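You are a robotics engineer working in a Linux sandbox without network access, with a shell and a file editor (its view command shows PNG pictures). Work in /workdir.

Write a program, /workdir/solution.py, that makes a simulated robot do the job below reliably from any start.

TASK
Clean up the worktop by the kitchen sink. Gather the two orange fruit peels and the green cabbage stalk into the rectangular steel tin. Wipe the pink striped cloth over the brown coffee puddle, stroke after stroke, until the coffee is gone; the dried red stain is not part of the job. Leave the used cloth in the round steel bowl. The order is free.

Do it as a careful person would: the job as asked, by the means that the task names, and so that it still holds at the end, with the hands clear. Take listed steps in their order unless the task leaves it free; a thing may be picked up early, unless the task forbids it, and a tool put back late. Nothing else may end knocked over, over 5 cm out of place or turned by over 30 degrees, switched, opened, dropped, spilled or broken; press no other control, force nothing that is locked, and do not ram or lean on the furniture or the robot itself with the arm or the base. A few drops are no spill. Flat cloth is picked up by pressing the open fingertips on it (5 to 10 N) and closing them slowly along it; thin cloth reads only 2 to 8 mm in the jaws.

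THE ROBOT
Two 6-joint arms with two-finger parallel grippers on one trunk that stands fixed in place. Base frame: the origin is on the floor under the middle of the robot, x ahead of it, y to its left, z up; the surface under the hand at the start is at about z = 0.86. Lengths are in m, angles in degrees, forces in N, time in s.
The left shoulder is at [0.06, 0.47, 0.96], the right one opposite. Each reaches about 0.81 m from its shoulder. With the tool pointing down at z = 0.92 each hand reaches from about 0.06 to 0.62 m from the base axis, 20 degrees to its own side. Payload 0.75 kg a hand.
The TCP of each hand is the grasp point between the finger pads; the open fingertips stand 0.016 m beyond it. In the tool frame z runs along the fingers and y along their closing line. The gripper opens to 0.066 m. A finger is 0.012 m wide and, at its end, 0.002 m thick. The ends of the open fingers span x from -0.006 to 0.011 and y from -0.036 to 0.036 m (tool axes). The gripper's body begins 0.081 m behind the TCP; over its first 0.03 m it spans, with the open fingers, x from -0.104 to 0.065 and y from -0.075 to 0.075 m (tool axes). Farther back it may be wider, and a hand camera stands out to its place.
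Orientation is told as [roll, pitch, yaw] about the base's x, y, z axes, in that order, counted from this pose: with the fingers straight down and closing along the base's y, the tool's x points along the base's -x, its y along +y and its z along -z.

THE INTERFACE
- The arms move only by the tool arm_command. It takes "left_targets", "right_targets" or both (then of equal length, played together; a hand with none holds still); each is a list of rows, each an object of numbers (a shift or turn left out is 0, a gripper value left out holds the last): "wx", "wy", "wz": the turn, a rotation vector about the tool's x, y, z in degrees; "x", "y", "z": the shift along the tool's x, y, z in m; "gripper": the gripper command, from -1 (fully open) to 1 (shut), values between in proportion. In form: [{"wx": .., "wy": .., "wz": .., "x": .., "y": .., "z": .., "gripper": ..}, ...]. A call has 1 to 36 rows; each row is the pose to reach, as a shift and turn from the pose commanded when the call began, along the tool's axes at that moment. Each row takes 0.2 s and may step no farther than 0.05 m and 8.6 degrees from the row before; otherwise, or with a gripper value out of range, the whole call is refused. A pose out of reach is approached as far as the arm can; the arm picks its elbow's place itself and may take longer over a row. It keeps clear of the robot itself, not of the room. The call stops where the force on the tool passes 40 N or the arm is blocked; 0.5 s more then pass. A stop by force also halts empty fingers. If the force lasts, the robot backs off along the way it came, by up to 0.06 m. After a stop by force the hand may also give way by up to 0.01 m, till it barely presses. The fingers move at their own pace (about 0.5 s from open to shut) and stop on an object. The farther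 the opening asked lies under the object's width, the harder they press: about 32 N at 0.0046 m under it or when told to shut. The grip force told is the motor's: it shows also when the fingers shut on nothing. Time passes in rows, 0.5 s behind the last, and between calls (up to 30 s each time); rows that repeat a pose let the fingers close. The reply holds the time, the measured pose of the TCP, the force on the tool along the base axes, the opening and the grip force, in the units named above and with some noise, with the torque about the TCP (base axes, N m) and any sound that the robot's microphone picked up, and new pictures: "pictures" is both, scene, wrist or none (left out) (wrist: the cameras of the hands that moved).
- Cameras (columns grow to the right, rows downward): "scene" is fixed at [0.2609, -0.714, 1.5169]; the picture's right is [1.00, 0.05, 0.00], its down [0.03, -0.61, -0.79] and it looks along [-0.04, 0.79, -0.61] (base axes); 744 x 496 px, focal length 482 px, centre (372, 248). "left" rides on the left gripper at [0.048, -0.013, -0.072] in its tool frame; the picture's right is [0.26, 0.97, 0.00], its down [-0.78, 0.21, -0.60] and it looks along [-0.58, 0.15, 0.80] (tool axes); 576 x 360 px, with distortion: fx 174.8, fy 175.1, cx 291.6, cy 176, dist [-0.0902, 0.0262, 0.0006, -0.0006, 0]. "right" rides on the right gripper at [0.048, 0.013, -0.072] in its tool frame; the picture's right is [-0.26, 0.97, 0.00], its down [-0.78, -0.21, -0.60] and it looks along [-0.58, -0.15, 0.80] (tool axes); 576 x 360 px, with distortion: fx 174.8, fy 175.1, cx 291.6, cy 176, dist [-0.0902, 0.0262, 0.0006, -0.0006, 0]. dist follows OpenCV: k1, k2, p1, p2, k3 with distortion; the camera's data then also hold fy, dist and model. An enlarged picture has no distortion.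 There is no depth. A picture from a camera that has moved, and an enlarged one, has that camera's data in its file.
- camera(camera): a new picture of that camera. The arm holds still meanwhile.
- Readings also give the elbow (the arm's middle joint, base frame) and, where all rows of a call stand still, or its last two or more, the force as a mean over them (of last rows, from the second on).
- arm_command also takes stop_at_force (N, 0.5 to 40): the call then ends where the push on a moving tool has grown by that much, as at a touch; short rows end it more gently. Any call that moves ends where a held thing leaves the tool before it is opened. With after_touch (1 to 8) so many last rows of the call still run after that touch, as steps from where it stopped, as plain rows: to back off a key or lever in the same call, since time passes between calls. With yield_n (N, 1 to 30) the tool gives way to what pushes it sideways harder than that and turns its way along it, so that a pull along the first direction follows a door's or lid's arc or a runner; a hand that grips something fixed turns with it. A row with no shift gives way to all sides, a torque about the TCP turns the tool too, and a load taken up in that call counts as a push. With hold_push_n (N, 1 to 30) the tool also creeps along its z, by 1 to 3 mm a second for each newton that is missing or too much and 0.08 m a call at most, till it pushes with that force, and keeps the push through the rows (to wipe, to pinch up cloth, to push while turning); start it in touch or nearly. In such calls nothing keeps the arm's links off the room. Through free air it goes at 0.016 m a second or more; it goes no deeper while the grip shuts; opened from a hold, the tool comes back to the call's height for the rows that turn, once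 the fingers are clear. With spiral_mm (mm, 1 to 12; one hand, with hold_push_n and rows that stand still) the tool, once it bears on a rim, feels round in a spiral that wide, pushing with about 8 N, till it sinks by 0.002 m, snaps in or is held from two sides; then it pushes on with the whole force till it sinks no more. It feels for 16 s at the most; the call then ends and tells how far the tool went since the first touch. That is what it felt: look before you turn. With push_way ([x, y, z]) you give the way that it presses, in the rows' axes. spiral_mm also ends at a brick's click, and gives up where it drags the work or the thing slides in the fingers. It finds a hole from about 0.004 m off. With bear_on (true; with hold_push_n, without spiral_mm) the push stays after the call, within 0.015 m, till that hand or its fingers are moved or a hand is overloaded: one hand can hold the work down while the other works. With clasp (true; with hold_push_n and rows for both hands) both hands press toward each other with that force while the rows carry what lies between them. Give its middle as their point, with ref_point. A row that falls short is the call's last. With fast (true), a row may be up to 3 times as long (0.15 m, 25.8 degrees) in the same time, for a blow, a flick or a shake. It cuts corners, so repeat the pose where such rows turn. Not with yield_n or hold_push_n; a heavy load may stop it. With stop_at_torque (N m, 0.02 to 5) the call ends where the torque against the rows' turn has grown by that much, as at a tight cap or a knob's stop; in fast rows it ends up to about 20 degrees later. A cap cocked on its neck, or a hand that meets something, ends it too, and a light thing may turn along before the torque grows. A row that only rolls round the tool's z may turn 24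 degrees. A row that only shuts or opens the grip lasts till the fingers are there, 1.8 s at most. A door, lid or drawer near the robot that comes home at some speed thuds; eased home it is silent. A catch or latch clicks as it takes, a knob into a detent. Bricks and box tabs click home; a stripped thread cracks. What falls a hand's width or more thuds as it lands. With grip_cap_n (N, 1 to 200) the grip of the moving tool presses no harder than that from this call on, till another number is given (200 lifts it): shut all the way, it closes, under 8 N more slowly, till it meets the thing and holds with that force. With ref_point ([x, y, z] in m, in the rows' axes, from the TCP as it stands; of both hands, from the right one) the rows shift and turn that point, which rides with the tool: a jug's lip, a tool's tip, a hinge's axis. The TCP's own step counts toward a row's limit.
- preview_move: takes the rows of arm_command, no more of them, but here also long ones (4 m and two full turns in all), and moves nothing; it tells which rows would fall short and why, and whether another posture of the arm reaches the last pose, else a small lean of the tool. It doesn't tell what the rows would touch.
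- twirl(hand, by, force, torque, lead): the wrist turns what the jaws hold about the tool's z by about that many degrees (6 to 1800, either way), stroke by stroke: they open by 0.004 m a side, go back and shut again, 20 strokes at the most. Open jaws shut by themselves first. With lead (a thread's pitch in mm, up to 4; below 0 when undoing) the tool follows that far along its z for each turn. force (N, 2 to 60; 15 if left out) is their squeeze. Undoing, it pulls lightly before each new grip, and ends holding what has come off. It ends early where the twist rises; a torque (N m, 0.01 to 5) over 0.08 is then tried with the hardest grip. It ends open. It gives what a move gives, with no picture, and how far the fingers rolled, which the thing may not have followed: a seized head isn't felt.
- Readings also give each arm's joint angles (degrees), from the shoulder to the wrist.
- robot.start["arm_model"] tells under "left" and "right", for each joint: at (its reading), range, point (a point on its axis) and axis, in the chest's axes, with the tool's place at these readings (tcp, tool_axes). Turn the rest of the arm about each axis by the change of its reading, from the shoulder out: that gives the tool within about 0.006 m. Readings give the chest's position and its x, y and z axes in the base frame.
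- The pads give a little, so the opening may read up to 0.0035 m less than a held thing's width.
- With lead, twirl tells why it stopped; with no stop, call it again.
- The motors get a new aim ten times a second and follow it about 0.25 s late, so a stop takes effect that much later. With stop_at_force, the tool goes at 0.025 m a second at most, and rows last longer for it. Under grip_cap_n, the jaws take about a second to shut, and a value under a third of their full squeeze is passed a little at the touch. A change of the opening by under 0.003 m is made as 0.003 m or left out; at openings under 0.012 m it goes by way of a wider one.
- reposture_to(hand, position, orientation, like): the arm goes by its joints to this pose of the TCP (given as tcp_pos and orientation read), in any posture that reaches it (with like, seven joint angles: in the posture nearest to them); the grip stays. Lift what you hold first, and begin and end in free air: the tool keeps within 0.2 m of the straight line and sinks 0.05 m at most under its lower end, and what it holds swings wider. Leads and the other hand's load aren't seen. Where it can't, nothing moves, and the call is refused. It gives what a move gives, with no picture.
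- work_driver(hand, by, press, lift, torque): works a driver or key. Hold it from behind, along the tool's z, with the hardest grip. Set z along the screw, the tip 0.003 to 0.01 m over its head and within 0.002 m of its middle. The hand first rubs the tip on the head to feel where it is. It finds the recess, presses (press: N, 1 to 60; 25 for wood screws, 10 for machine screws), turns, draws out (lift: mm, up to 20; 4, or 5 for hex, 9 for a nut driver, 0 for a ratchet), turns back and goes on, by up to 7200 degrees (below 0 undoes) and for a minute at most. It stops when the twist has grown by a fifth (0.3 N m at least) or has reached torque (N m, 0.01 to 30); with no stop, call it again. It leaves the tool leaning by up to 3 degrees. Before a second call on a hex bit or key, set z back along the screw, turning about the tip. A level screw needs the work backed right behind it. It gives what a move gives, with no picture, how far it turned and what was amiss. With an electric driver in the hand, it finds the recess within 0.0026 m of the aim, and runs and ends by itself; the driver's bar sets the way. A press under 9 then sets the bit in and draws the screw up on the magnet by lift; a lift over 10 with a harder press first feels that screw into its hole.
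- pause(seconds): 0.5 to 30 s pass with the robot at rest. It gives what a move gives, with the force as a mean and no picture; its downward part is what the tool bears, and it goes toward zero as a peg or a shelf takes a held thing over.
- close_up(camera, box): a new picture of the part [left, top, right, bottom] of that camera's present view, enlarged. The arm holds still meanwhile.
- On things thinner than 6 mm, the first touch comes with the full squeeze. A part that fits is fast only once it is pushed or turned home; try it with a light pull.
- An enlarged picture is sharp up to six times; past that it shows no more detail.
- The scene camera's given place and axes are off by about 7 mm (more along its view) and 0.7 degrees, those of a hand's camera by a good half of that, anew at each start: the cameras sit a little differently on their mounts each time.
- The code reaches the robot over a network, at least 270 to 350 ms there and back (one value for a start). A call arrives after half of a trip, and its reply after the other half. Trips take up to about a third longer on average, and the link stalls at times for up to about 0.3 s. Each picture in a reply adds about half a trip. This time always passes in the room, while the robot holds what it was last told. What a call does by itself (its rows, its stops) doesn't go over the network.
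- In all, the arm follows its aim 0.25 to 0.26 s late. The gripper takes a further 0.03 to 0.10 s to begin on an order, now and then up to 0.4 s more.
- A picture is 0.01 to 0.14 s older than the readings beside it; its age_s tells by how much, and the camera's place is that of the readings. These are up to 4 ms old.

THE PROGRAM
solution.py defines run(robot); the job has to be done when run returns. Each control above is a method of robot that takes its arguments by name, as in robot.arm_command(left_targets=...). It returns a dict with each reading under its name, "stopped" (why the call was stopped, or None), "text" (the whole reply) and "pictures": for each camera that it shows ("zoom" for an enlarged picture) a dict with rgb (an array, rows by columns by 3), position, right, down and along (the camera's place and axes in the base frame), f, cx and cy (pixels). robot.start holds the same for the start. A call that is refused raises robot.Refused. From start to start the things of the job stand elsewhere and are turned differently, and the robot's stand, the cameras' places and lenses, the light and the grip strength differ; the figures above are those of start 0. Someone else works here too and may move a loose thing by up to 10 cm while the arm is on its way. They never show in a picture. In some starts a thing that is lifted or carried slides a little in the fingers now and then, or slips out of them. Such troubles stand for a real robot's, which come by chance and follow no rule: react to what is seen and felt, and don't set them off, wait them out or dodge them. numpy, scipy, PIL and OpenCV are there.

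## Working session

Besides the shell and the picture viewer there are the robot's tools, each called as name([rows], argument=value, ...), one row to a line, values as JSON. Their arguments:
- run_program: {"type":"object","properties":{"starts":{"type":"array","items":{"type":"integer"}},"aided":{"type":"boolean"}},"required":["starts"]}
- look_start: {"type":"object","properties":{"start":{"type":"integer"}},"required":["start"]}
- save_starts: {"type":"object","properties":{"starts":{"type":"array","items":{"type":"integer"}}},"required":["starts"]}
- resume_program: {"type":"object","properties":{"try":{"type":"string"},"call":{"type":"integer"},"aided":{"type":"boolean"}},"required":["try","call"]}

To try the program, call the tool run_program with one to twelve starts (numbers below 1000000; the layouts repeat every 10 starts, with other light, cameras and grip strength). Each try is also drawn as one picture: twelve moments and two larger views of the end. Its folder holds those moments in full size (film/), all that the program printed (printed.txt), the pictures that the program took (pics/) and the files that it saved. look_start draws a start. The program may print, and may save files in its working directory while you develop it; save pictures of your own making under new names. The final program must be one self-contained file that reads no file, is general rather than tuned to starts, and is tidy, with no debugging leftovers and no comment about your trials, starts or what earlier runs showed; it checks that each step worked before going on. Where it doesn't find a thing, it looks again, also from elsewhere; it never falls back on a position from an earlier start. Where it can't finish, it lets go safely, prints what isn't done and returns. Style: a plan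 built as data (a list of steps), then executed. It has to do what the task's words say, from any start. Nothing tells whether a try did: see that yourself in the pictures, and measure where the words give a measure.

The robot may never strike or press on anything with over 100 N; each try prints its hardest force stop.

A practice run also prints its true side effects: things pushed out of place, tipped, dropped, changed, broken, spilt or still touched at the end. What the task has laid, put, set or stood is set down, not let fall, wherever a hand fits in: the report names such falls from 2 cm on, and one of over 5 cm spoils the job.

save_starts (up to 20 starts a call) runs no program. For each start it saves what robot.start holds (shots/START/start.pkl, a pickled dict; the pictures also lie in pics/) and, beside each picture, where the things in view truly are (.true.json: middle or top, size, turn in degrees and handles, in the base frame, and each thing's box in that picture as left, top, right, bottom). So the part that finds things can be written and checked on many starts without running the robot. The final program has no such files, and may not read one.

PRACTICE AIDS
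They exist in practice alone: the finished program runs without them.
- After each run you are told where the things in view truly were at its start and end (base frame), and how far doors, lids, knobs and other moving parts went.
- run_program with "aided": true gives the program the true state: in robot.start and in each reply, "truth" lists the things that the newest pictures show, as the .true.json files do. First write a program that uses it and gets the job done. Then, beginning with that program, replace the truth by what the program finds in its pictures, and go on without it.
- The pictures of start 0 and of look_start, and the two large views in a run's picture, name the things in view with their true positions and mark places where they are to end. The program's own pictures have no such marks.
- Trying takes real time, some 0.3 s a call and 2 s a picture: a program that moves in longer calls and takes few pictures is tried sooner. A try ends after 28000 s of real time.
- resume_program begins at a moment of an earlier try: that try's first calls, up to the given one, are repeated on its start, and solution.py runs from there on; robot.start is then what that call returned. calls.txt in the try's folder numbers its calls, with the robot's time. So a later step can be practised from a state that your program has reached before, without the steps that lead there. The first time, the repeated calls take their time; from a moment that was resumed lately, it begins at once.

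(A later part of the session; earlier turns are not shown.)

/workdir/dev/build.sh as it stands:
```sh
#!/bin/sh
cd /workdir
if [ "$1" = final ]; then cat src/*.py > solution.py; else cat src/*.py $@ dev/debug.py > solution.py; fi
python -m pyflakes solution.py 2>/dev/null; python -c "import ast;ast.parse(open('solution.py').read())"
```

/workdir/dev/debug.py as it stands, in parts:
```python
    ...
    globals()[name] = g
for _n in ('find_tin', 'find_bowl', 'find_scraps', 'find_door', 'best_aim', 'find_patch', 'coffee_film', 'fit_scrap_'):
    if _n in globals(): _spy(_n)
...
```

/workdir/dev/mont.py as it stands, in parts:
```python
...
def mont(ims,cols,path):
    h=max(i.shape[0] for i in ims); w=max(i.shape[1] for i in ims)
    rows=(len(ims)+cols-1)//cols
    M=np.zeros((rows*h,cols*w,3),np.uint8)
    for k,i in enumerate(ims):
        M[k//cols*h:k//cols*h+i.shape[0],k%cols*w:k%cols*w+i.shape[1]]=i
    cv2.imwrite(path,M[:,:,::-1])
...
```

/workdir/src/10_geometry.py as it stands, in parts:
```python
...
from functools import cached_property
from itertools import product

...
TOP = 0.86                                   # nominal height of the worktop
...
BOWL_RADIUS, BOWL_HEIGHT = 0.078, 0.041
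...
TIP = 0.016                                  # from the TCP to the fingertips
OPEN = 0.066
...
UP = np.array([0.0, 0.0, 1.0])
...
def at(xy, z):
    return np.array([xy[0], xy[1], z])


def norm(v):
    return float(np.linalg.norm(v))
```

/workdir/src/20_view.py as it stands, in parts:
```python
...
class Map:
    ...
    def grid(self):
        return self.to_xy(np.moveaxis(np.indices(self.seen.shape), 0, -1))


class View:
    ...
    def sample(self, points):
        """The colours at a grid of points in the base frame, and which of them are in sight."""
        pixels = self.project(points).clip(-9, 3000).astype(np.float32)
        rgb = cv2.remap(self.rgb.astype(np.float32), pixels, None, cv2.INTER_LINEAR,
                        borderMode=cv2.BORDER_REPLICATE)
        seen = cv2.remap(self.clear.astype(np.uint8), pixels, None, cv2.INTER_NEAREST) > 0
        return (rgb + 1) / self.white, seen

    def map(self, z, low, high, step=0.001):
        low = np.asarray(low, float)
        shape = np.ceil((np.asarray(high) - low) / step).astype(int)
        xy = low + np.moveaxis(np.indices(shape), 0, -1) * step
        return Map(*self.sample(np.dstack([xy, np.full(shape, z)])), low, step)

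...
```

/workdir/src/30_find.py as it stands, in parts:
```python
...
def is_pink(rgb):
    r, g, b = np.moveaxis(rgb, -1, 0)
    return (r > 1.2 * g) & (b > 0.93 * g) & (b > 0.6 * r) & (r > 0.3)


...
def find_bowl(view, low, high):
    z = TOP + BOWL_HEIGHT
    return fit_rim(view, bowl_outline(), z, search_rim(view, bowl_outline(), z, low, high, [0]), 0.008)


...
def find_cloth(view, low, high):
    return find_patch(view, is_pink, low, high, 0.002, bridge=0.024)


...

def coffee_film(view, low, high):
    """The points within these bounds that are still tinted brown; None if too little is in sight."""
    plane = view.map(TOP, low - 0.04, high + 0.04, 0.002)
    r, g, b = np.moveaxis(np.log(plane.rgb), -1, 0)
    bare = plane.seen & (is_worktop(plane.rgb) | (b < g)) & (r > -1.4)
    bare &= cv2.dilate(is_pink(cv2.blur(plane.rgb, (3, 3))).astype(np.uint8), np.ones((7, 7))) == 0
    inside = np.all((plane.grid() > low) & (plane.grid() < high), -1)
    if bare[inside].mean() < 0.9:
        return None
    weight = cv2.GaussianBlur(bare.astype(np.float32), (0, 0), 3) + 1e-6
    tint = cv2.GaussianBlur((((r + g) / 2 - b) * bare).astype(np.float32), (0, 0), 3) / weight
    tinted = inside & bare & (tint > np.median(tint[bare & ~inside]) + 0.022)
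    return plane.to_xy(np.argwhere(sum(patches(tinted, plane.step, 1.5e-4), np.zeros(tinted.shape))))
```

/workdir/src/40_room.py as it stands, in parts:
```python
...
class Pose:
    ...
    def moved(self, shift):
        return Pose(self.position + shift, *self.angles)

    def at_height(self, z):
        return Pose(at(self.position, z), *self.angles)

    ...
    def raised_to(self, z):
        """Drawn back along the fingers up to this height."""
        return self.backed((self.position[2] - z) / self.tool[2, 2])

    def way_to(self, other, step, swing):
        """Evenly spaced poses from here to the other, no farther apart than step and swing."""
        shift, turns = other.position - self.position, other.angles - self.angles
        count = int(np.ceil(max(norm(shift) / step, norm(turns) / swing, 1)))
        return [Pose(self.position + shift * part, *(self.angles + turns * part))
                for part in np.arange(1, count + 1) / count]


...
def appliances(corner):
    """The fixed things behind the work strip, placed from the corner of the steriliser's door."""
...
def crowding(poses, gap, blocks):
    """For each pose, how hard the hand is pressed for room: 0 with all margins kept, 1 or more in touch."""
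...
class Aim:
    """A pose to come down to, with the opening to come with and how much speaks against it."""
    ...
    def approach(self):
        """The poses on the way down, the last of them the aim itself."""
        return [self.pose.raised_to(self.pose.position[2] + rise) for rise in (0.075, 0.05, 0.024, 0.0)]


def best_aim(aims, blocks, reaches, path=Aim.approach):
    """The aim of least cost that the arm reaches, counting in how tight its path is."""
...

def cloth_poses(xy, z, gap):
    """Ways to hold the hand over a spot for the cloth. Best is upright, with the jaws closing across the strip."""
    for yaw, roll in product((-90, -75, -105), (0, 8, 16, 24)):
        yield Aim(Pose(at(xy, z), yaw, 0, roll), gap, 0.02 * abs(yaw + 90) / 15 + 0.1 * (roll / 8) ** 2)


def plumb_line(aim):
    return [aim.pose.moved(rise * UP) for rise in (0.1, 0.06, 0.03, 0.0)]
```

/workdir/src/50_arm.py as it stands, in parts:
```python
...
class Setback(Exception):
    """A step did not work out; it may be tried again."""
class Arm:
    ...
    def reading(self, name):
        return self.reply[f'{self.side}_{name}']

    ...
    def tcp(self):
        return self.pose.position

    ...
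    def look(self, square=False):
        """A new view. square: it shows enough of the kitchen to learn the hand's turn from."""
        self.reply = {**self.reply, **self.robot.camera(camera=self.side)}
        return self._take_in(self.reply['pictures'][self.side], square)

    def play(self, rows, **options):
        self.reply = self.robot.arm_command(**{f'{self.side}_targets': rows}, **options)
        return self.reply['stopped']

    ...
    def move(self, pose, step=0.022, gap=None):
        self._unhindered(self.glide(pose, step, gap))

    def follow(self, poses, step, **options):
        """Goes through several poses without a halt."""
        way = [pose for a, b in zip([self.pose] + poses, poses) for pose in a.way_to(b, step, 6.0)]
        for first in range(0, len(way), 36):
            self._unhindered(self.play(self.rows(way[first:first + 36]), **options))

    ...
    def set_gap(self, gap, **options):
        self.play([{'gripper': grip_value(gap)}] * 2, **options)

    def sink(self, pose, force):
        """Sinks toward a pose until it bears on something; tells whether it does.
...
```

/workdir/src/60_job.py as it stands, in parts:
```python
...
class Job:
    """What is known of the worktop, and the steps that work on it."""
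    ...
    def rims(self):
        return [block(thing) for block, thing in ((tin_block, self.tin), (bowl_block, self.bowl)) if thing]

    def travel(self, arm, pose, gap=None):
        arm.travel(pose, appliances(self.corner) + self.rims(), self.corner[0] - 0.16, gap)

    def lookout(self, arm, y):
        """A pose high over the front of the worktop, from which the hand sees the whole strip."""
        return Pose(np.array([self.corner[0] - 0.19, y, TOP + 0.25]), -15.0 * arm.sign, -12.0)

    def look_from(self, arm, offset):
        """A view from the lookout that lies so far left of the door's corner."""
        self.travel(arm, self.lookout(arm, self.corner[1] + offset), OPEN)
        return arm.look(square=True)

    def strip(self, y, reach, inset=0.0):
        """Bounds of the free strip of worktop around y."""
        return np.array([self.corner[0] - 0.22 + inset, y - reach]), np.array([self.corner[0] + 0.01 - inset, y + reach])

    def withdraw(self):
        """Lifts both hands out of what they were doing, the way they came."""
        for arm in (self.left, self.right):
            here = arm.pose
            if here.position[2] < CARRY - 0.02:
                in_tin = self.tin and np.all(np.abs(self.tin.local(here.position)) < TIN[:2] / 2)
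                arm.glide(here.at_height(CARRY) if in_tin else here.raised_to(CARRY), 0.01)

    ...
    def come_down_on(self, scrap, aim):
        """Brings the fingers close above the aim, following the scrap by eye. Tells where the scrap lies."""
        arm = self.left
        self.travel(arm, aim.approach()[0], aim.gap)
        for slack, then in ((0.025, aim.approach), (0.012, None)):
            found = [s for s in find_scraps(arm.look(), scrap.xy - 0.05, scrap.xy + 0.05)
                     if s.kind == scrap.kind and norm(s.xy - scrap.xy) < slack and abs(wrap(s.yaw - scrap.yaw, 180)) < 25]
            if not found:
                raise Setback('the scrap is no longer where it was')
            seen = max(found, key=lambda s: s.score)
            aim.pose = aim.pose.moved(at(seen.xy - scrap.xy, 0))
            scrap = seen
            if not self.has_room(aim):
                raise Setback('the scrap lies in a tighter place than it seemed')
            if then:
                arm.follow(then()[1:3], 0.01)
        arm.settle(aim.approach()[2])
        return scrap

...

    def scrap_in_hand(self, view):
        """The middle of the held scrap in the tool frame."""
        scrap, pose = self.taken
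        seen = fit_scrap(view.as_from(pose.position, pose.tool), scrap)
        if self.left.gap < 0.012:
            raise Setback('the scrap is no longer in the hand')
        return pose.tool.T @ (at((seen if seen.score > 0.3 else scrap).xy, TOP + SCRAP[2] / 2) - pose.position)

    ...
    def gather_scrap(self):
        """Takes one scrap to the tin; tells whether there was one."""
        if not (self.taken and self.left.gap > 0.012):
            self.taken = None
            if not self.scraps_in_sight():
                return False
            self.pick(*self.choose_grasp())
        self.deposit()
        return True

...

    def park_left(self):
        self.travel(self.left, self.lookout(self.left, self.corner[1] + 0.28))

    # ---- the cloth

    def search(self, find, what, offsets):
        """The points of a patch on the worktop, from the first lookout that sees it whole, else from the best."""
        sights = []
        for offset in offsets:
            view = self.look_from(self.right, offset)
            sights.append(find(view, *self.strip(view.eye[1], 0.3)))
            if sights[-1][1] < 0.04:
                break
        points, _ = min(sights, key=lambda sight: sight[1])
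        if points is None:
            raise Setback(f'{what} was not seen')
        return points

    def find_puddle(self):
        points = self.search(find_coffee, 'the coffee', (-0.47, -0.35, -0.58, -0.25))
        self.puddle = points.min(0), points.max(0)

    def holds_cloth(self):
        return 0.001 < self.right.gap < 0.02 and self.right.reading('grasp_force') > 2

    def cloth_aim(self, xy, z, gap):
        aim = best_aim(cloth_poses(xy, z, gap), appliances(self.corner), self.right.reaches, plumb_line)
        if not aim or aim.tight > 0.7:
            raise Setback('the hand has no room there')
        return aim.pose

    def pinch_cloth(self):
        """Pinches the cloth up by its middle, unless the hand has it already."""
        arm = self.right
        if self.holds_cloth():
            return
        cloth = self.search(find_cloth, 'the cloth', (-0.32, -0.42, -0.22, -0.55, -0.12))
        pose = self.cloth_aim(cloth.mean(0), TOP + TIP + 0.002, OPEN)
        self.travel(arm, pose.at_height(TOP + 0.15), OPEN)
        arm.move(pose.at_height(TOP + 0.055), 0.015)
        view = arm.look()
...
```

View /workdir/dev/z.png

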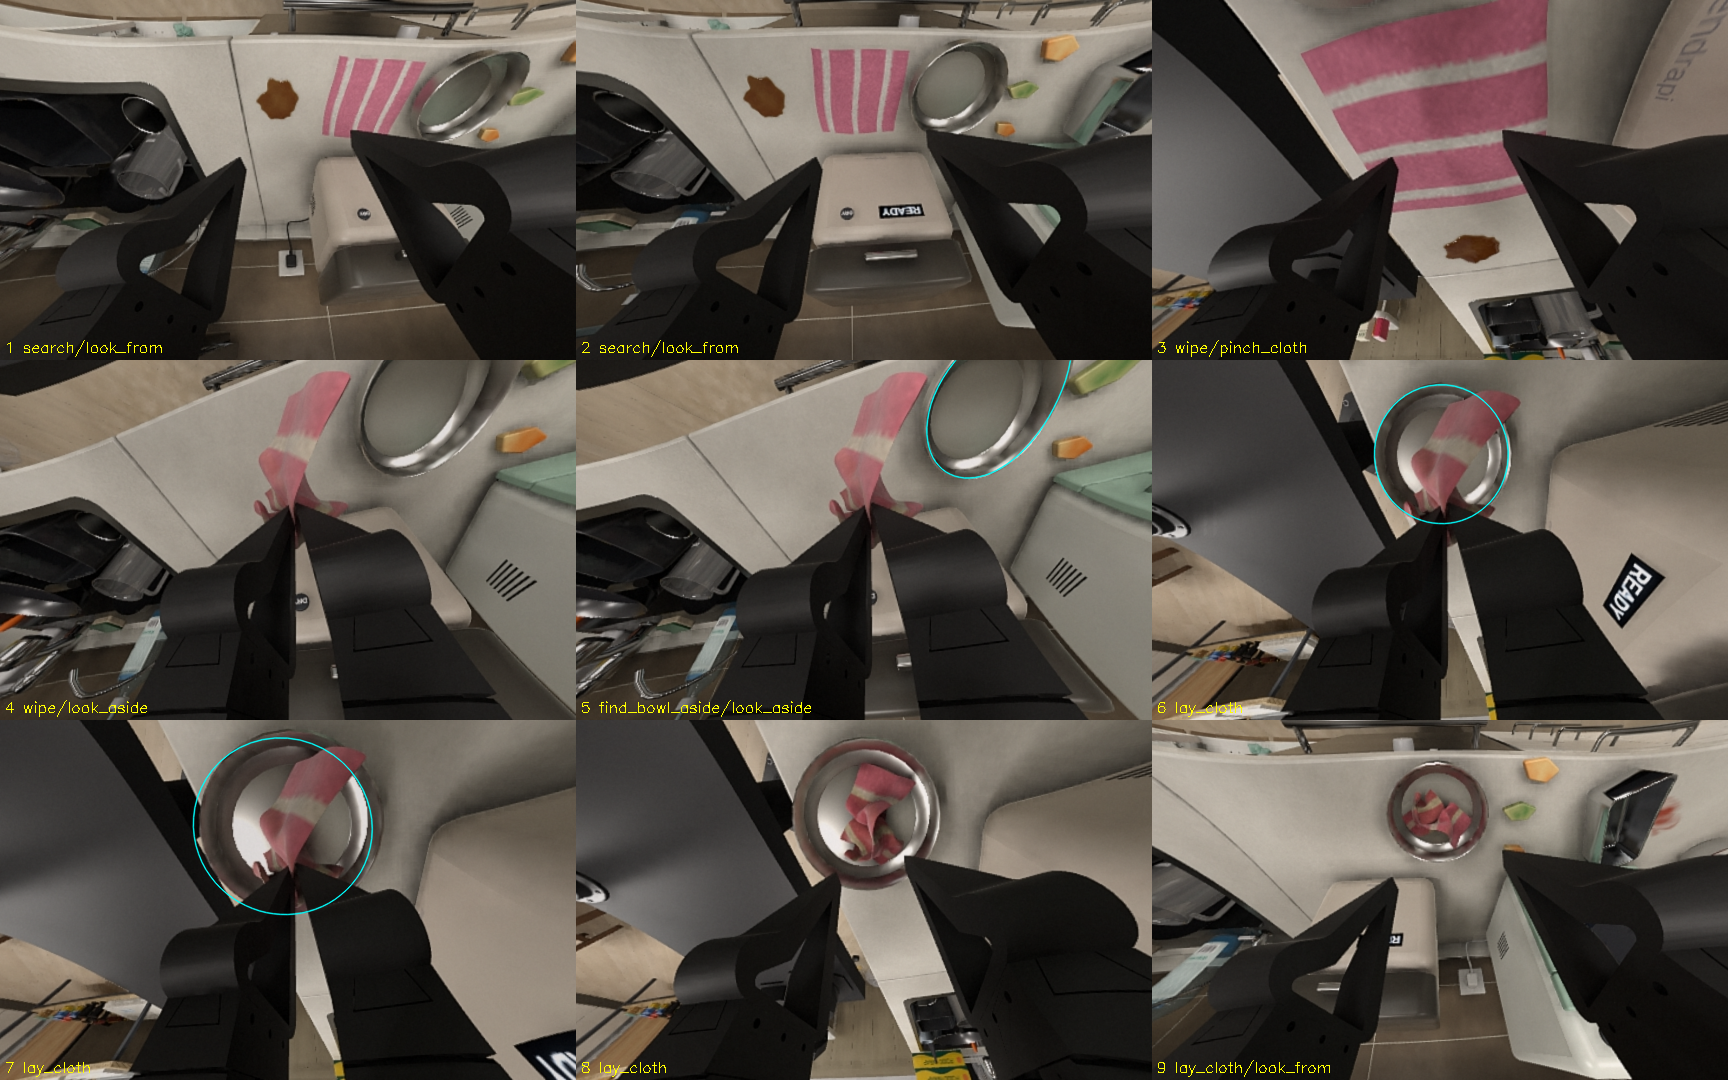

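```bash
cd /workdir
python - <<'E'
import sys; sys.path.insert(0,'dev'); from lg import *
V=vws('010_start4')
for i,px in ((2,[(250,90),(280,90)]),(4,[(310,50),(280,110),(300,30)]),(8,[(300,60),(290,125),(260,40),(360,100)]),(9,[(300,110),(270,110),(290,135)])):
    v=V[i]; print(i,v.white.round(), [ (cv2.blur(v.rgb,(3,3))[y,x]/v.white).round(2).tolist() for x,y in px])
ims=[]
for i in (4,6,8,9):
    v=V[i]; im=v.rgb.copy(); im[is_pink(cv2.blur(v.rgb,(3,3))/v.white)]=(0,255,0); ims.append(im)
mont(ims,2,'dev/z.png')
v=V[4]; low,high=np.array([0.3,-0.42]),np.array([0.4,-0.32])
plane = v.map(TOP, low - 0.04, high + 0.04, 0.002)
r, g, b = np.moveaxis(np.log(plane.rgb), -1, 0)
t=cv2.GaussianBlur(((r+g)/2-b).astype(np.float32),(0,0),3); print((t[20:70:6,20:70:5]*1000).round())
E
```

```text
2 [165. 157. 146.] [[1.02, 1.02, 1.03], [1.02, 1.0, 1.02]]
4 [161. 154. 143.] [[1.04, 0.72, 0.8], [0.93, 0.68, 0.72], [0.98, 0.86, 0.89]]
8 [189. 181. 168.] [[0.76, 0.4, 0.47], [0.66, 0.35, 0.36], [0.45, 0.44, 0.43], [0.68, 0.66, 0.67]]
9 [176. 168. 155.] [[0.6, 0.36, 0.4], [0.59, 0.29, 0.32], [0.35, 0.3, 0.29]]
[[ 0.  1.  0.  0. -1.  0.  2.  3.  1. -1.]
 [ 0.  0. -0. -0. -1.  0.  3.  3.  3.  1.]
 [ 1. -2. -3. -2.  1.  3.  3.  2.  2.  1.]
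 [ 0. -2. -3. -1.  0.  0.  0.  1.  2.  2.]
 [-4. -4. -3. -2. -1. -2. -1.  1.  3.  4.]
 [-4. -3. -3. -3. -1. -2. -2.  1.  4.  5.]
 [-4. -3. -4. -3. -2. -2. -2.  1.  3.  5.]
 [-4. -3. -4. -3. -2. -3. -3.  2.  4.  6.]
 [-4. -6. -5. -4. -3. -4. -4. -1.  2.  5.]]
```

View /workdir/dev/z.png

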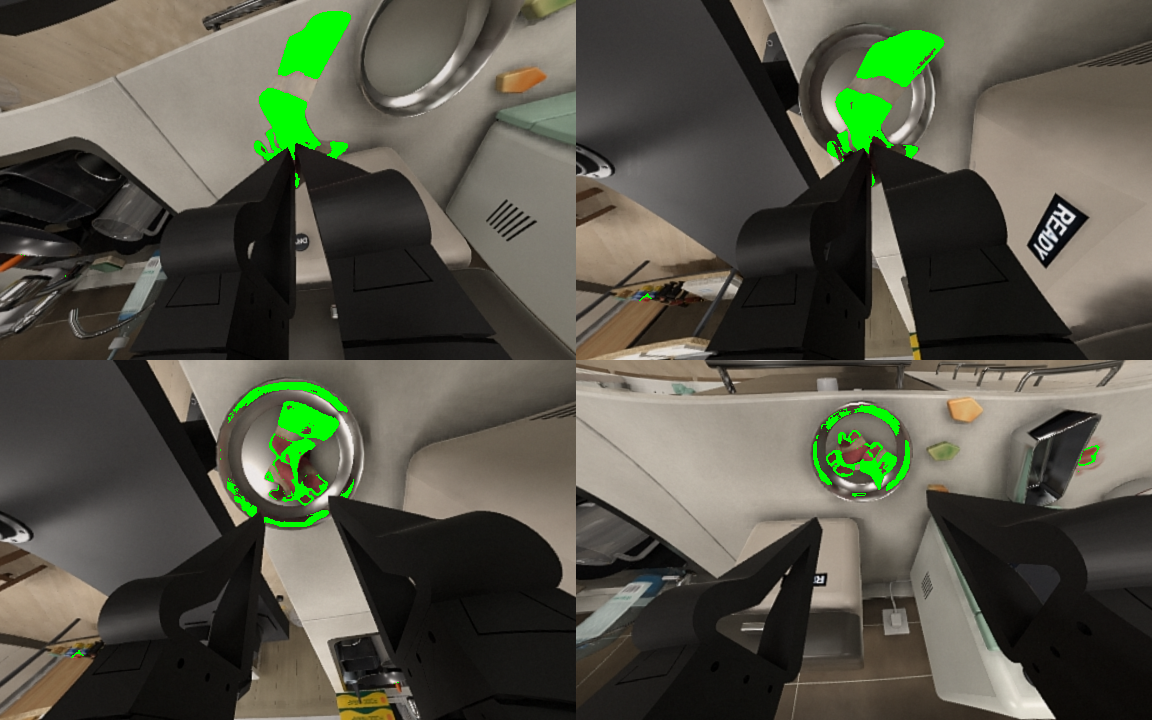

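```bash
cd /workdir && python - <<'E'
p='src/30_find.py'; s=open(p).read()
s=s.replace("(b > 0.6 * r) & (r > 0.3)","(b > 0.42 * r) & (r > 0.3)")
s=s.replace('''def coffee_film(''','''def lies_in_bowl(view, bowl):
    """Whether the cloth is seen within the bowl's rim, and next to none of it outside."""
    plane = view.map(TOP + BOWL_HEIGHT, bowl.xy - 0.15, bowl.xy + 0.15, 0.002)
    pink = is_pink(cv2.blur(plane.rgb, (3, 3))) & plane.seen
    within = np.linalg.norm(plane.grid() - bowl.xy, axis=-1) < BOWL_RADIUS + 0.005
    inside, outside = np.sum(pink & within) * plane.step ** 2, np.sum(pink & ~within) * plane.step ** 2
    return inside > 0.0015 and outside < 0.15 * inside


def coffee_film(''')
open(p,'w').write(s)

p='src/40_room.py'; s=open(p).read()
i=s.index('def cloth_poses'); j=s.index('def plumb_line')
s=s[:i]+'''def cloth_poses(xy, z, gap, reach):
    """Upright poses over a spot or within reach of it, with the jaws closing across the strip."""
    for shift in product(np.linspace(-reach, reach, 9), repeat=2):
        yield Aim(Pose(at(xy + np.array(shift), z), -90.0), gap, 8 * norm(shift))


'''+s[j:]
open(p,'w').write(s)

p='src/60_job.py'; s=open(p).read()
s=s.replace('''        if not (self.taken and self.left.gap > 0.012):
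            self.taken = None
''','''        if not self.holds_scrap():
''')
s=s.replace('''        if self.left.gap < 0.012:
            raise Setback('the scrap is no longer in the hand')
''','''        if not self.holds_scrap():
            raise Setback('the scrap is no longer in the hand')
''')
s=s.replace('''    def scrap_in_hand(self, view):''','''    def holds_scrap(self):
        if self.left.gap < 0.012:
            self.taken = None
        return self.taken is not None

    def scrap_in_hand(self, view):''')
s=s.replace('''        for slack, then in ((0.025, aim.approach), (0.012, None)):''','''        for slack in (0.025, 0.012):''')
s=s.replace('''            if then:
                arm.follow(then()[1:3], 0.01)''','''            if slack > 0.02:
                arm.follow(aim.approach()[1:3], 0.01)''')
i=s.index('    def park_left'); 
s=s[:i]+'''    def park_left(self):
        """Takes the hand out of the way. A scrap that it could not get rid of is set down where it lay."""
        arm = self.left
        if self.holds_scrap():
            _, pose = self.taken
            self.travel(arm, pose.raised_to(TOP + 0.09))
            arm.sink(pose, 8.0)
            arm.set_gap(arm.gap + 0.01)
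            self.taken = None
        self.travel(arm, self.lookout(arm, self.corner[1] + 0.28))

    # ---- the cloth

    def search(self, find, what, offsets):
        """The points of a patch on the worktop, from the first lookout that sees it whole, else from the best."""
        sights = []
        for offset in offsets:
            view = self.look_from(self.right, offset)
            sights.append(find(view, *self.strip(view.eye[1], 0.3)))
            if sights[-1][1] < 0.04:
                break
        points, _ = min(sights, key=lambda sight: sight[1])
        if points is None:
            raise Setback(f'{what} was not seen')
        return points

    def find_puddle(self):
        points = self.search(find_coffee, 'the coffee', (-0.47, -0.35, -0.58, -0.25))
        self.puddle = points.min(0), points.max(0)

    def holds_cloth(self):
        return 0.001 < self.right.gap < 0.02 and self.right.reading('grasp_force') > 2

    def cloth_pose(self, xy, gap=0.0, reach=0.04, rims=True):
        """The right hand down on the worktop at a spot, or as near to it as there is room."""
        blocks = appliances(self.corner) + (self.rims() if rims else [])
        aim = best_aim(cloth_poses(xy, TOP + TIP + 0.002, gap, reach), blocks, self.right.reaches, plumb_line)
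        if not aim or aim.tight > 0.8:
            raise Setback('the right hand has no room there')
        return aim.pose

    def pinch_cloth(self):
        """Pinches the cloth up by its middle, unless the hand has it already."""
        arm = self.right
        if self.holds_cloth():
            return
        cloth = self.search(find_cloth, 'the cloth', (-0.32, -0.42, -0.22, -0.55, -0.12))
        pose = self.cloth_pose(cloth.mean(0), OPEN, 0.06)
        self.travel(arm, pose.at_height(TOP + 0.15), OPEN)
        arm.move(pose.at_height(TOP + 0.055), 0.015)
        view = arm.look()
        seen, _ = find_cloth(view, cloth.min(0) - 0.05, cloth.max(0) + 0.05)
        expected = cloth[view.sample(np.c_[cloth, np.full(len(cloth), TOP)][None])[1][0]]
        if seen is None or norm(seen.mean(0) - expected.mean(0)) > 0.02:
            raise Setback('the cloth is no longer where it was')
        arm.sink(pose.moved(-0.02 * UP), 8.0)
        closing = [-1.0] * 6 + list(np.linspace(-1, 1, 16)) + [1.0] * 3
        arm.play([{'gripper': float(value)} for value in closing], hold_push_n=7.0)
        if not self.holds_cloth():
            raise Setback('the fingers did not catch the cloth')

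    def lower_cloth(self, pose):
        """Brings the held cloth down on the worktop, trailing it so that it spreads."""
        self.travel(self.right, pose.moved(np.array([0, 0.04, 0.13])))
        self.right.follow([pose.moved(np.array([0, 0.04, 0.08])), pose.moved(0.03 * UP)], 0.012)
        self.right.sink(pose.moved(-0.02 * UP), 8.0)

    def stroke(self, low, high, count):
        """Draws the cloth to and fro along the strip, in three lanes over these bounds."""
        arm = self.right
        middle, reach = (low + high) / 2, (high - low) / 2
        lanes = [[self.cloth_pose(middle + (lane * max(reach[0] - 0.012, 0.008), end * (reach[1] + 0.065)))
                  for end in (1, -1, 1)] for lane in (0, -1, 1)]
        if arm.tcp[2] > TOP + 0.04 or crowding(arm.pose.way_to(lanes[0][0], 0.02, 6.0), OPEN, self.rims()).max() > 0:
            self.lower_cloth(lanes[0][0])
        for pair in range(count // 2):
            here = arm.pose
            arm.follow([replace(here, position=at(end.position, here.position[2])) for end in lanes[pair % 3]],
                       0.018, hold_push_n=5.0)
            if not self.holds_cloth():
                raise Setback('the cloth slipped out of the fingers')

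    def look_aside(self, y):
        """A view for things that lie left or right of y: the hanging cloth hides what is straight ahead."""
        self.travel(self.right, Pose(np.array([self.corner[0] - 0.135, y, TOP + 0.2]), 0.0, -5.0))
        return self.right.look()

    def coffee_left(self):
        """The points of the puddle that still show a film of coffee."""
        low, high = self.puddle
        for aside in (0.17, 0.22, -0.15, 0.12):
            film = coffee_film(self.look_aside((low[1] + high[1]) / 2 + aside), low - 0.015, high + 0.015)
            if film is not None:
                return film
        raise Setback('the wiped spot could not be seen')

    def wipe(self):
        """Wipes, looks at the spot, and goes on wiping while any coffee shows."""
        (low, high), count = self.puddle, 12
        for _ in range(3):
            self.pinch_cloth()
            self.stroke(low, high, count)
            film = self.coffee_left()
            if not len(film):
                return
            low, high, count = film.min(0), film.max(0), 6
        raise Setback('some coffee is still there')

    def bowl_again(self, view):
        """Finds the bowl anew; tells how far it lies from where it was thought to be."""
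        known = self.bowl.xy if self.bowl else self.corner - (0.11, 0.15)
        bowl = find_bowl(view, *self.strip(known[1], 0.13, 0.05))
        if bowl.score > 0.3:
            self.bowl = bowl
        return norm(bowl.xy - known) if self.bowl and bowl.score > 0.15 else np.inf

    def lower_into_bowl(self):
        arm = self.right
        for aside in (-0.16, -0.24, -0.1, 0.14):
            if self.bowl_again(self.look_aside((self.bowl.xy[1] if self.bowl else self.corner[1] - 0.15) + aside)) < 0.02:
                break
        if not self.bowl:
            raise Setback('the bowl was not seen')
        self.travel(arm, self.cloth_pose(self.bowl.xy, 0.04, 0.03, rims=False).at_height(TOP + 0.17))
        if self.bowl_again(arm.look()) > 0.025:
            raise Setback('the bowl is no longer where it was')
        pose = self.cloth_pose(self.bowl.xy, 0.04, 0.03, rims=False)
        arm.move(pose.at_height(TOP + 0.13), 0.01)
        if self.bowl_again(arm.look()) > 0.025:
            raise Setback('the bowl is no longer where it was')
        arm.sink(pose.moved(0.012 * UP), 10.0)
        if arm.tcp[2] > pose.position[2] + 0.04:
            raise Setback('the cloth did not go down into the bowl')
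        arm.set_gap(0.04)
        arm.move(arm.pose.at_height(TOP + 0.15), 0.01)

    def cloth_is_in_bowl(self):
        view = self.look_from(self.right, self.bowl.xy[1] - self.corner[1] if self.bowl else -0.15)
        self.bowl_again(view)
        return self.bowl is not None and lies_in_bowl(view, self.bowl)

    def lay_cloth(self):
        if self.holds_cloth() or not self.cloth_is_in_bowl():
            self.pinch_cloth()
            self.lower_into_bowl()
            if not self.cloth_is_in_bowl():
                raise Setback('the cloth does not lie in the bowl')

    def park_right(self):
        """Takes the hand out of the way. If it still has the cloth, that is laid on the worktop."""
        if self.holds_cloth():
            self.lower_cloth(self.cloth_pose(self.corner - (0.11, 0.4)))
            self.right.set_gap(0.04)
        self.travel(self.right, self.lookout(self.right, self.corner[1] - 0.4))


'''
open(p,'w').write(s)
E
cat > src/90_run.py <<'E'
# ---------------------------------------------------------------- the plan

@dataclass
class Step:
    name: str
    action: Callable
    tries: int = 3
    needs: str = 'find the appliances'      # the earlier step without which it can't be done


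PLAN = [
    Step('find the appliances', Job.find_appliances, tries=2),
    Step('find the tin', Job.find_vessels, tries=2),
    Step('gather the first scrap', Job.gather_scrap, tries=5, needs='find the tin'),
    Step('gather the second scrap', Job.gather_scrap, tries=5, needs='gather the first scrap'),
    Step('gather the third scrap', Job.gather_scrap, tries=5, needs='gather the second scrap'),
    Step('make sure that no scrap is left', Job.gather_the_rest, needs='gather the third scrap'),
    Step('take the left hand away', Job.park_left),
    Step('find the coffee', Job.find_puddle, tries=2),
    Step('wipe the coffee up', Job.wipe, tries=4, needs='find the coffee'),
    Step('leave the cloth in the bowl', Job.lay_cloth, tries=5, needs='find the coffee'),
    Step('take the right hand away', Job.park_right),
]


def attempt(robot, job, step):
    """Tries a step until it has worked or its tries are used up; tells whether it has worked."""
    for _ in range(step.tries):
        try:
            step.action(job)
            return True
        except (Setback, robot.Refused) as setback:
            print(f'{step.name}: {setback}')
            job.withdraw()
    return False


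def run(robot):
    job, undone = Job(robot), []
    for step in PLAN:
        if step.needs in undone or not attempt(robot, job, step):
            undone.append(step.name)
    print('Not done: ' + '; '.join(undone) if undone else 'All done.')
E
sed -i 's/^from itertools import product$/from itertools import product\nfrom typing import Callable/' src/10_geometry.py
sed -i "s/'fit_scrap_'/'lies_in_bowl'/" dev/debug.py
dev/build.sh
```

```text
(no output)
```

run_program(starts=[4,3], aided=true)

```text
start 4: the program ran to its end; ended at 255 s after 112 calls; force stops 0; side effects: none; picture: runs/011_start4/film.png
truly, at the start (base frame, m): fruit peel middle [0.27, 0.118, 0.867], turned -103.0 degrees; steel loaf tin middle [0.351, 0.287, 0.89], turned 119.0 degrees; cabbage stalk middle [0.334, 0.104, 0.867], turned -90.0 degrees; fruit peel middle [0.42, 0.122, 0.867], turned -114.0 degrees; dish cloth middle [0.353, -0.203, 0.861], its own corners [[0.279, -0.123, 0.861], [0.274, -0.272, 0.862], [0.424, -0.28, 0.861], [0.428, -0.13, 0.862]], 100% lying open; scrap bowl middle [0.337, -0.038, 0.88], turned 179.0 degrees; UV steriliser start button middle [0.473, 0.16, 1.175], slid to -0.0 (shut 0.0, open 0.002); food waste dryer start button middle [0.468, -0.23, 1.03], slid to -0.0 (shut 0.0, open 0.002); steriliser door middle [0.466, 0.276, 1.009], turned to 0.0 degrees (shut 0.0, open 100.0); food waste dryer lid middle [0.598, -0.17, 1.124], turned to -0.0 degrees (shut 0.0, open 95.0); food waste dryer middle [0.6, -0.17, 0.97], turned -90.0 degrees; dishwasher program dial middle [0.256, -0.098, 0.737], turned to 0.0 degrees (shut 0.0, open 240.0); UV steriliser middle [0.615, 0.28, 1.035], turned -90.0 degrees
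truly, at the end (base frame, m): fruit peel middle [0.313, 0.267, 0.871], turned -66.0 degrees; steel loaf tin middle [0.347, 0.29, 0.89], turned 120.0 degrees; cabbage stalk middle [0.305, 0.264, 0.885], turned -66.0 degrees; fruit peel middle [0.345, 0.31, 0.871], turned -163.0 degrees; dish cloth middle [0.34, -0.036, 0.875], its own corners [[0.325, 0.013, 0.867], [0.294, -0.081, 0.869], [0.334, -0.073, 0.867], [0.37, 0.014, 0.867]], 40% lying open; scrap bowl middle [0.337, -0.038, 0.88], turned 179.0 degrees; food waste dryer start button middle [0.468, -0.23, 1.03], slid to -0.0 (shut 0.0, open 0.002); steriliser door middle [0.466, 0.276, 1.009], turned to 0.0 degrees (shut 0.0, open 100.0); UV steriliser start button middle [0.473, 0.16, 1.175], slid to -0.0 (shut 0.0, open 0.002); dial middle [0.43, 0.58, 0.908], turned to 0.0 degrees (shut 0.0, open 355.0); kitchen timer middle [0.43, 0.58, 0.877], turned -90.0 degrees; food waste dryer lid middle [0.598, -0.17, 1.124], turned to -0.0 degrees (shut 0.0, open 95.0); pepper mill middle [0.55, 0.55, 0.95], turned -90.0 degrees; gas hob front left knob middle [0.365, 0.675, 0.88], turned to 0.0 degrees (shut 0.0, open 160.0); UV steriliser middle [0.615, 0.28, 1.035], turned -90.0 degrees; food waste dryer middle [0.6, -0.17, 0.97], turned -90.0 degrees
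truly, parts that move: UV steriliser start button slides from 0 (shut) to 2 (open) mm: -0 at the start, -0 to -0 on the way, -0 at the end; food waste dryer start button slides from 0 (shut) to 2 (open) mm: -0 at the start, -0 to -0 on the way, -0 at the end; steriliser door turns from 0 (shut) to 100 (open) degrees: 0 at the start, 0 to 0 on the way, 0 at the end; food waste dryer lid turns from 0 (shut) to 95 (open) degrees: -0 at the start, -0 to -0 on the way, -0 at the end; dishwasher program dial turns from 0 (shut) to 240 (open) degrees: 0 at the start, 0 to 0 on the way, 0 at the end; dishwasher start button slides from 0 (shut) to 2 (open) mm: -0 at the start, -0 to -0 on the way, -0 at the end; dial turns from 0 (shut) to 355 (open) degrees: 0 at the start, 0 to 0 on the way, 0 at the end; cutlery drawer slides from 0 (shut) to 390 (open) mm: 0 at the start, 0 to 0 on the way, 0 at the end
All done.
cpu 10 s

start 3: the program ran to its end; ended at 273 s after 140 calls; force stops 0; side effects: none; picture: runs/011_start3/film.png
truly, at the start (base frame, m): fruit peel middle [0.326, 0.056, 0.867], turned 122.0 degrees; steel loaf tin middle [0.398, 0.211, 0.89], turned -33.0 degrees; cabbage stalk middle [0.384, 0.054, 0.867], turned -90.0 degrees; fruit peel middle [0.458, 0.062, 0.867], turned -85.0 degrees; dish cloth middle [0.403, -0.253, 0.861], its own corners [[0.329, -0.173, 0.861], [0.324, -0.322, 0.862], [0.474, -0.33, 0.861], [0.478, -0.18, 0.862]], 100% lying open; scrap bowl middle [0.421, -0.086, 0.88], turned 2.0 degrees; food waste dryer start button middle [0.518, -0.28, 1.03], slid to -0.0 (shut 0.0, open 0.002); UV steriliser start button middle [0.523, 0.11, 1.175], slid to -0.0 (shut 0.0, open 0.002); steriliser door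 middle [0.516, 0.226, 1.009], turned to 0.0 degrees (shut 0.0, open 100.0); food waste dryer lid middle [0.648, -0.22, 1.124], turned to -0.0 degrees (shut 0.0, open 95.0); dishwasher program dial middle [0.306, -0.148, 0.737], turned to 0.0 degrees (shut 0.0, open 240.0); food waste dryer middle [0.65, -0.22, 0.97], turned -90.0 degrees; UV steriliser middle [0.665, 0.23, 1.035], turned -90.0 degrees; dishwasher start button middle [0.315, -0.426, 0.731], slid to -0.0 (shut 0.0, open 0.002)
truly, at the end (base frame, m): fruit peel middle [0.388, 0.187, 0.871], turned 159.0 degrees; steel loaf tin middle [0.397, 0.211, 0.89], turned -34.0 degrees; cabbage stalk middle [0.409, 0.227, 0.871], turned -38.0 degrees; fruit peel middle [0.375, 0.181, 0.885], turned -64.0 degrees; dish cloth middle [0.403, -0.253, 0.861], its own corners [[0.329, -0.173, 0.861], [0.324, -0.322, 0.862], [0.474, -0.33, 0.861], [0.478, -0.18, 0.862]], 100% lying open; scrap bowl middle [0.421, -0.086, 0.88], turned 2.0 degrees; food waste dryer start button middle [0.518, -0.28, 1.03], slid to -0.0 (shut 0.0, open 0.002); steriliser door middle [0.516, 0.226, 1.009], turned to 0.0 degrees (shut 0.0, open 100.0); dial middle [0.48, 0.53, 0.908], turned to 0.0 degrees (shut 0.0, open 355.0); UV steriliser start button middle [0.523, 0.11, 1.175], slid to -0.0 (shut 0.0, open 0.002); kitchen timer middle [0.48, 0.53, 0.877], turned -90.0 degrees; food waste dryer lid middle [0.648, -0.22, 1.124], turned to -0.0 degrees (shut 0.0, open 95.0); pepper mill middle [0.6, 0.5, 0.95], turned -90.0 degrees; gas hob front left knob middle [0.415, 0.625, 0.88], turned to 0.0 degrees (shut 0.0, open 160.0); UV steriliser middle [0.665, 0.23, 1.035], turned -90.0 degrees; food waste dryer middle [0.65, -0.22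, 0.97], turned -90.0 degrees
truly, parts that move: food waste dryer start button slides from 0 (shut) to 2 (open) mm: -0 at the start, -0 to -0 on the way, -0 at the end; UV steriliser start button slides from 0 (shut) to 2 (open) mm: -0 at the start, -0 to -0 on the way, -0 at the end; steriliser door turns from 0 (shut) to 100 (open) degrees: 0 at the start, 0 to 0 on the way, 0 at the end; food waste dryer lid turns from 0 (shut) to 95 (open) degrees: -0 at the start, -0 to -0 on the way, -0 at the end; dishwasher program dial turns from 0 (shut) to 240 (open) degrees: 0 at the start, 0 to 0 on the way, 0 at the end; dishwasher start button slides from 0 (shut) to 2 (open) mm: -0 at the start, -0 to -0 on the way, -0 at the end; dial turns from 0 (shut) to 355 (open) degrees: 0 at the start, 0 to 0 on the way, 0 at the end; gas hob front left knob turns from 0 (shut) to 160 (open) degrees: 0 at the start, 0 to 0 on the way, 0 at the end
gather the third scrap: the fingers did not close on the scrap
gather the third scrap: the fingers did not close on the scrap
wipe the coffee up: the right hand has no room there
wipe the coffee up: the right hand has no room there
wipe the coffee up: the right hand has no room there
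wipe the coffee up: the right hand has no room there
leave the cloth in the bowl: the right hand has no room there
leave the cloth in the bowl: the right hand has no room there
leave the cloth in the bowl: the right hand has no room there
leave the cloth in the bowl: the right hand has no room there
leave the cloth in the bowl: the right hand has no room there
Not done: wipe the coffee up; leave the cloth in the bowl
cpu 21 s
```

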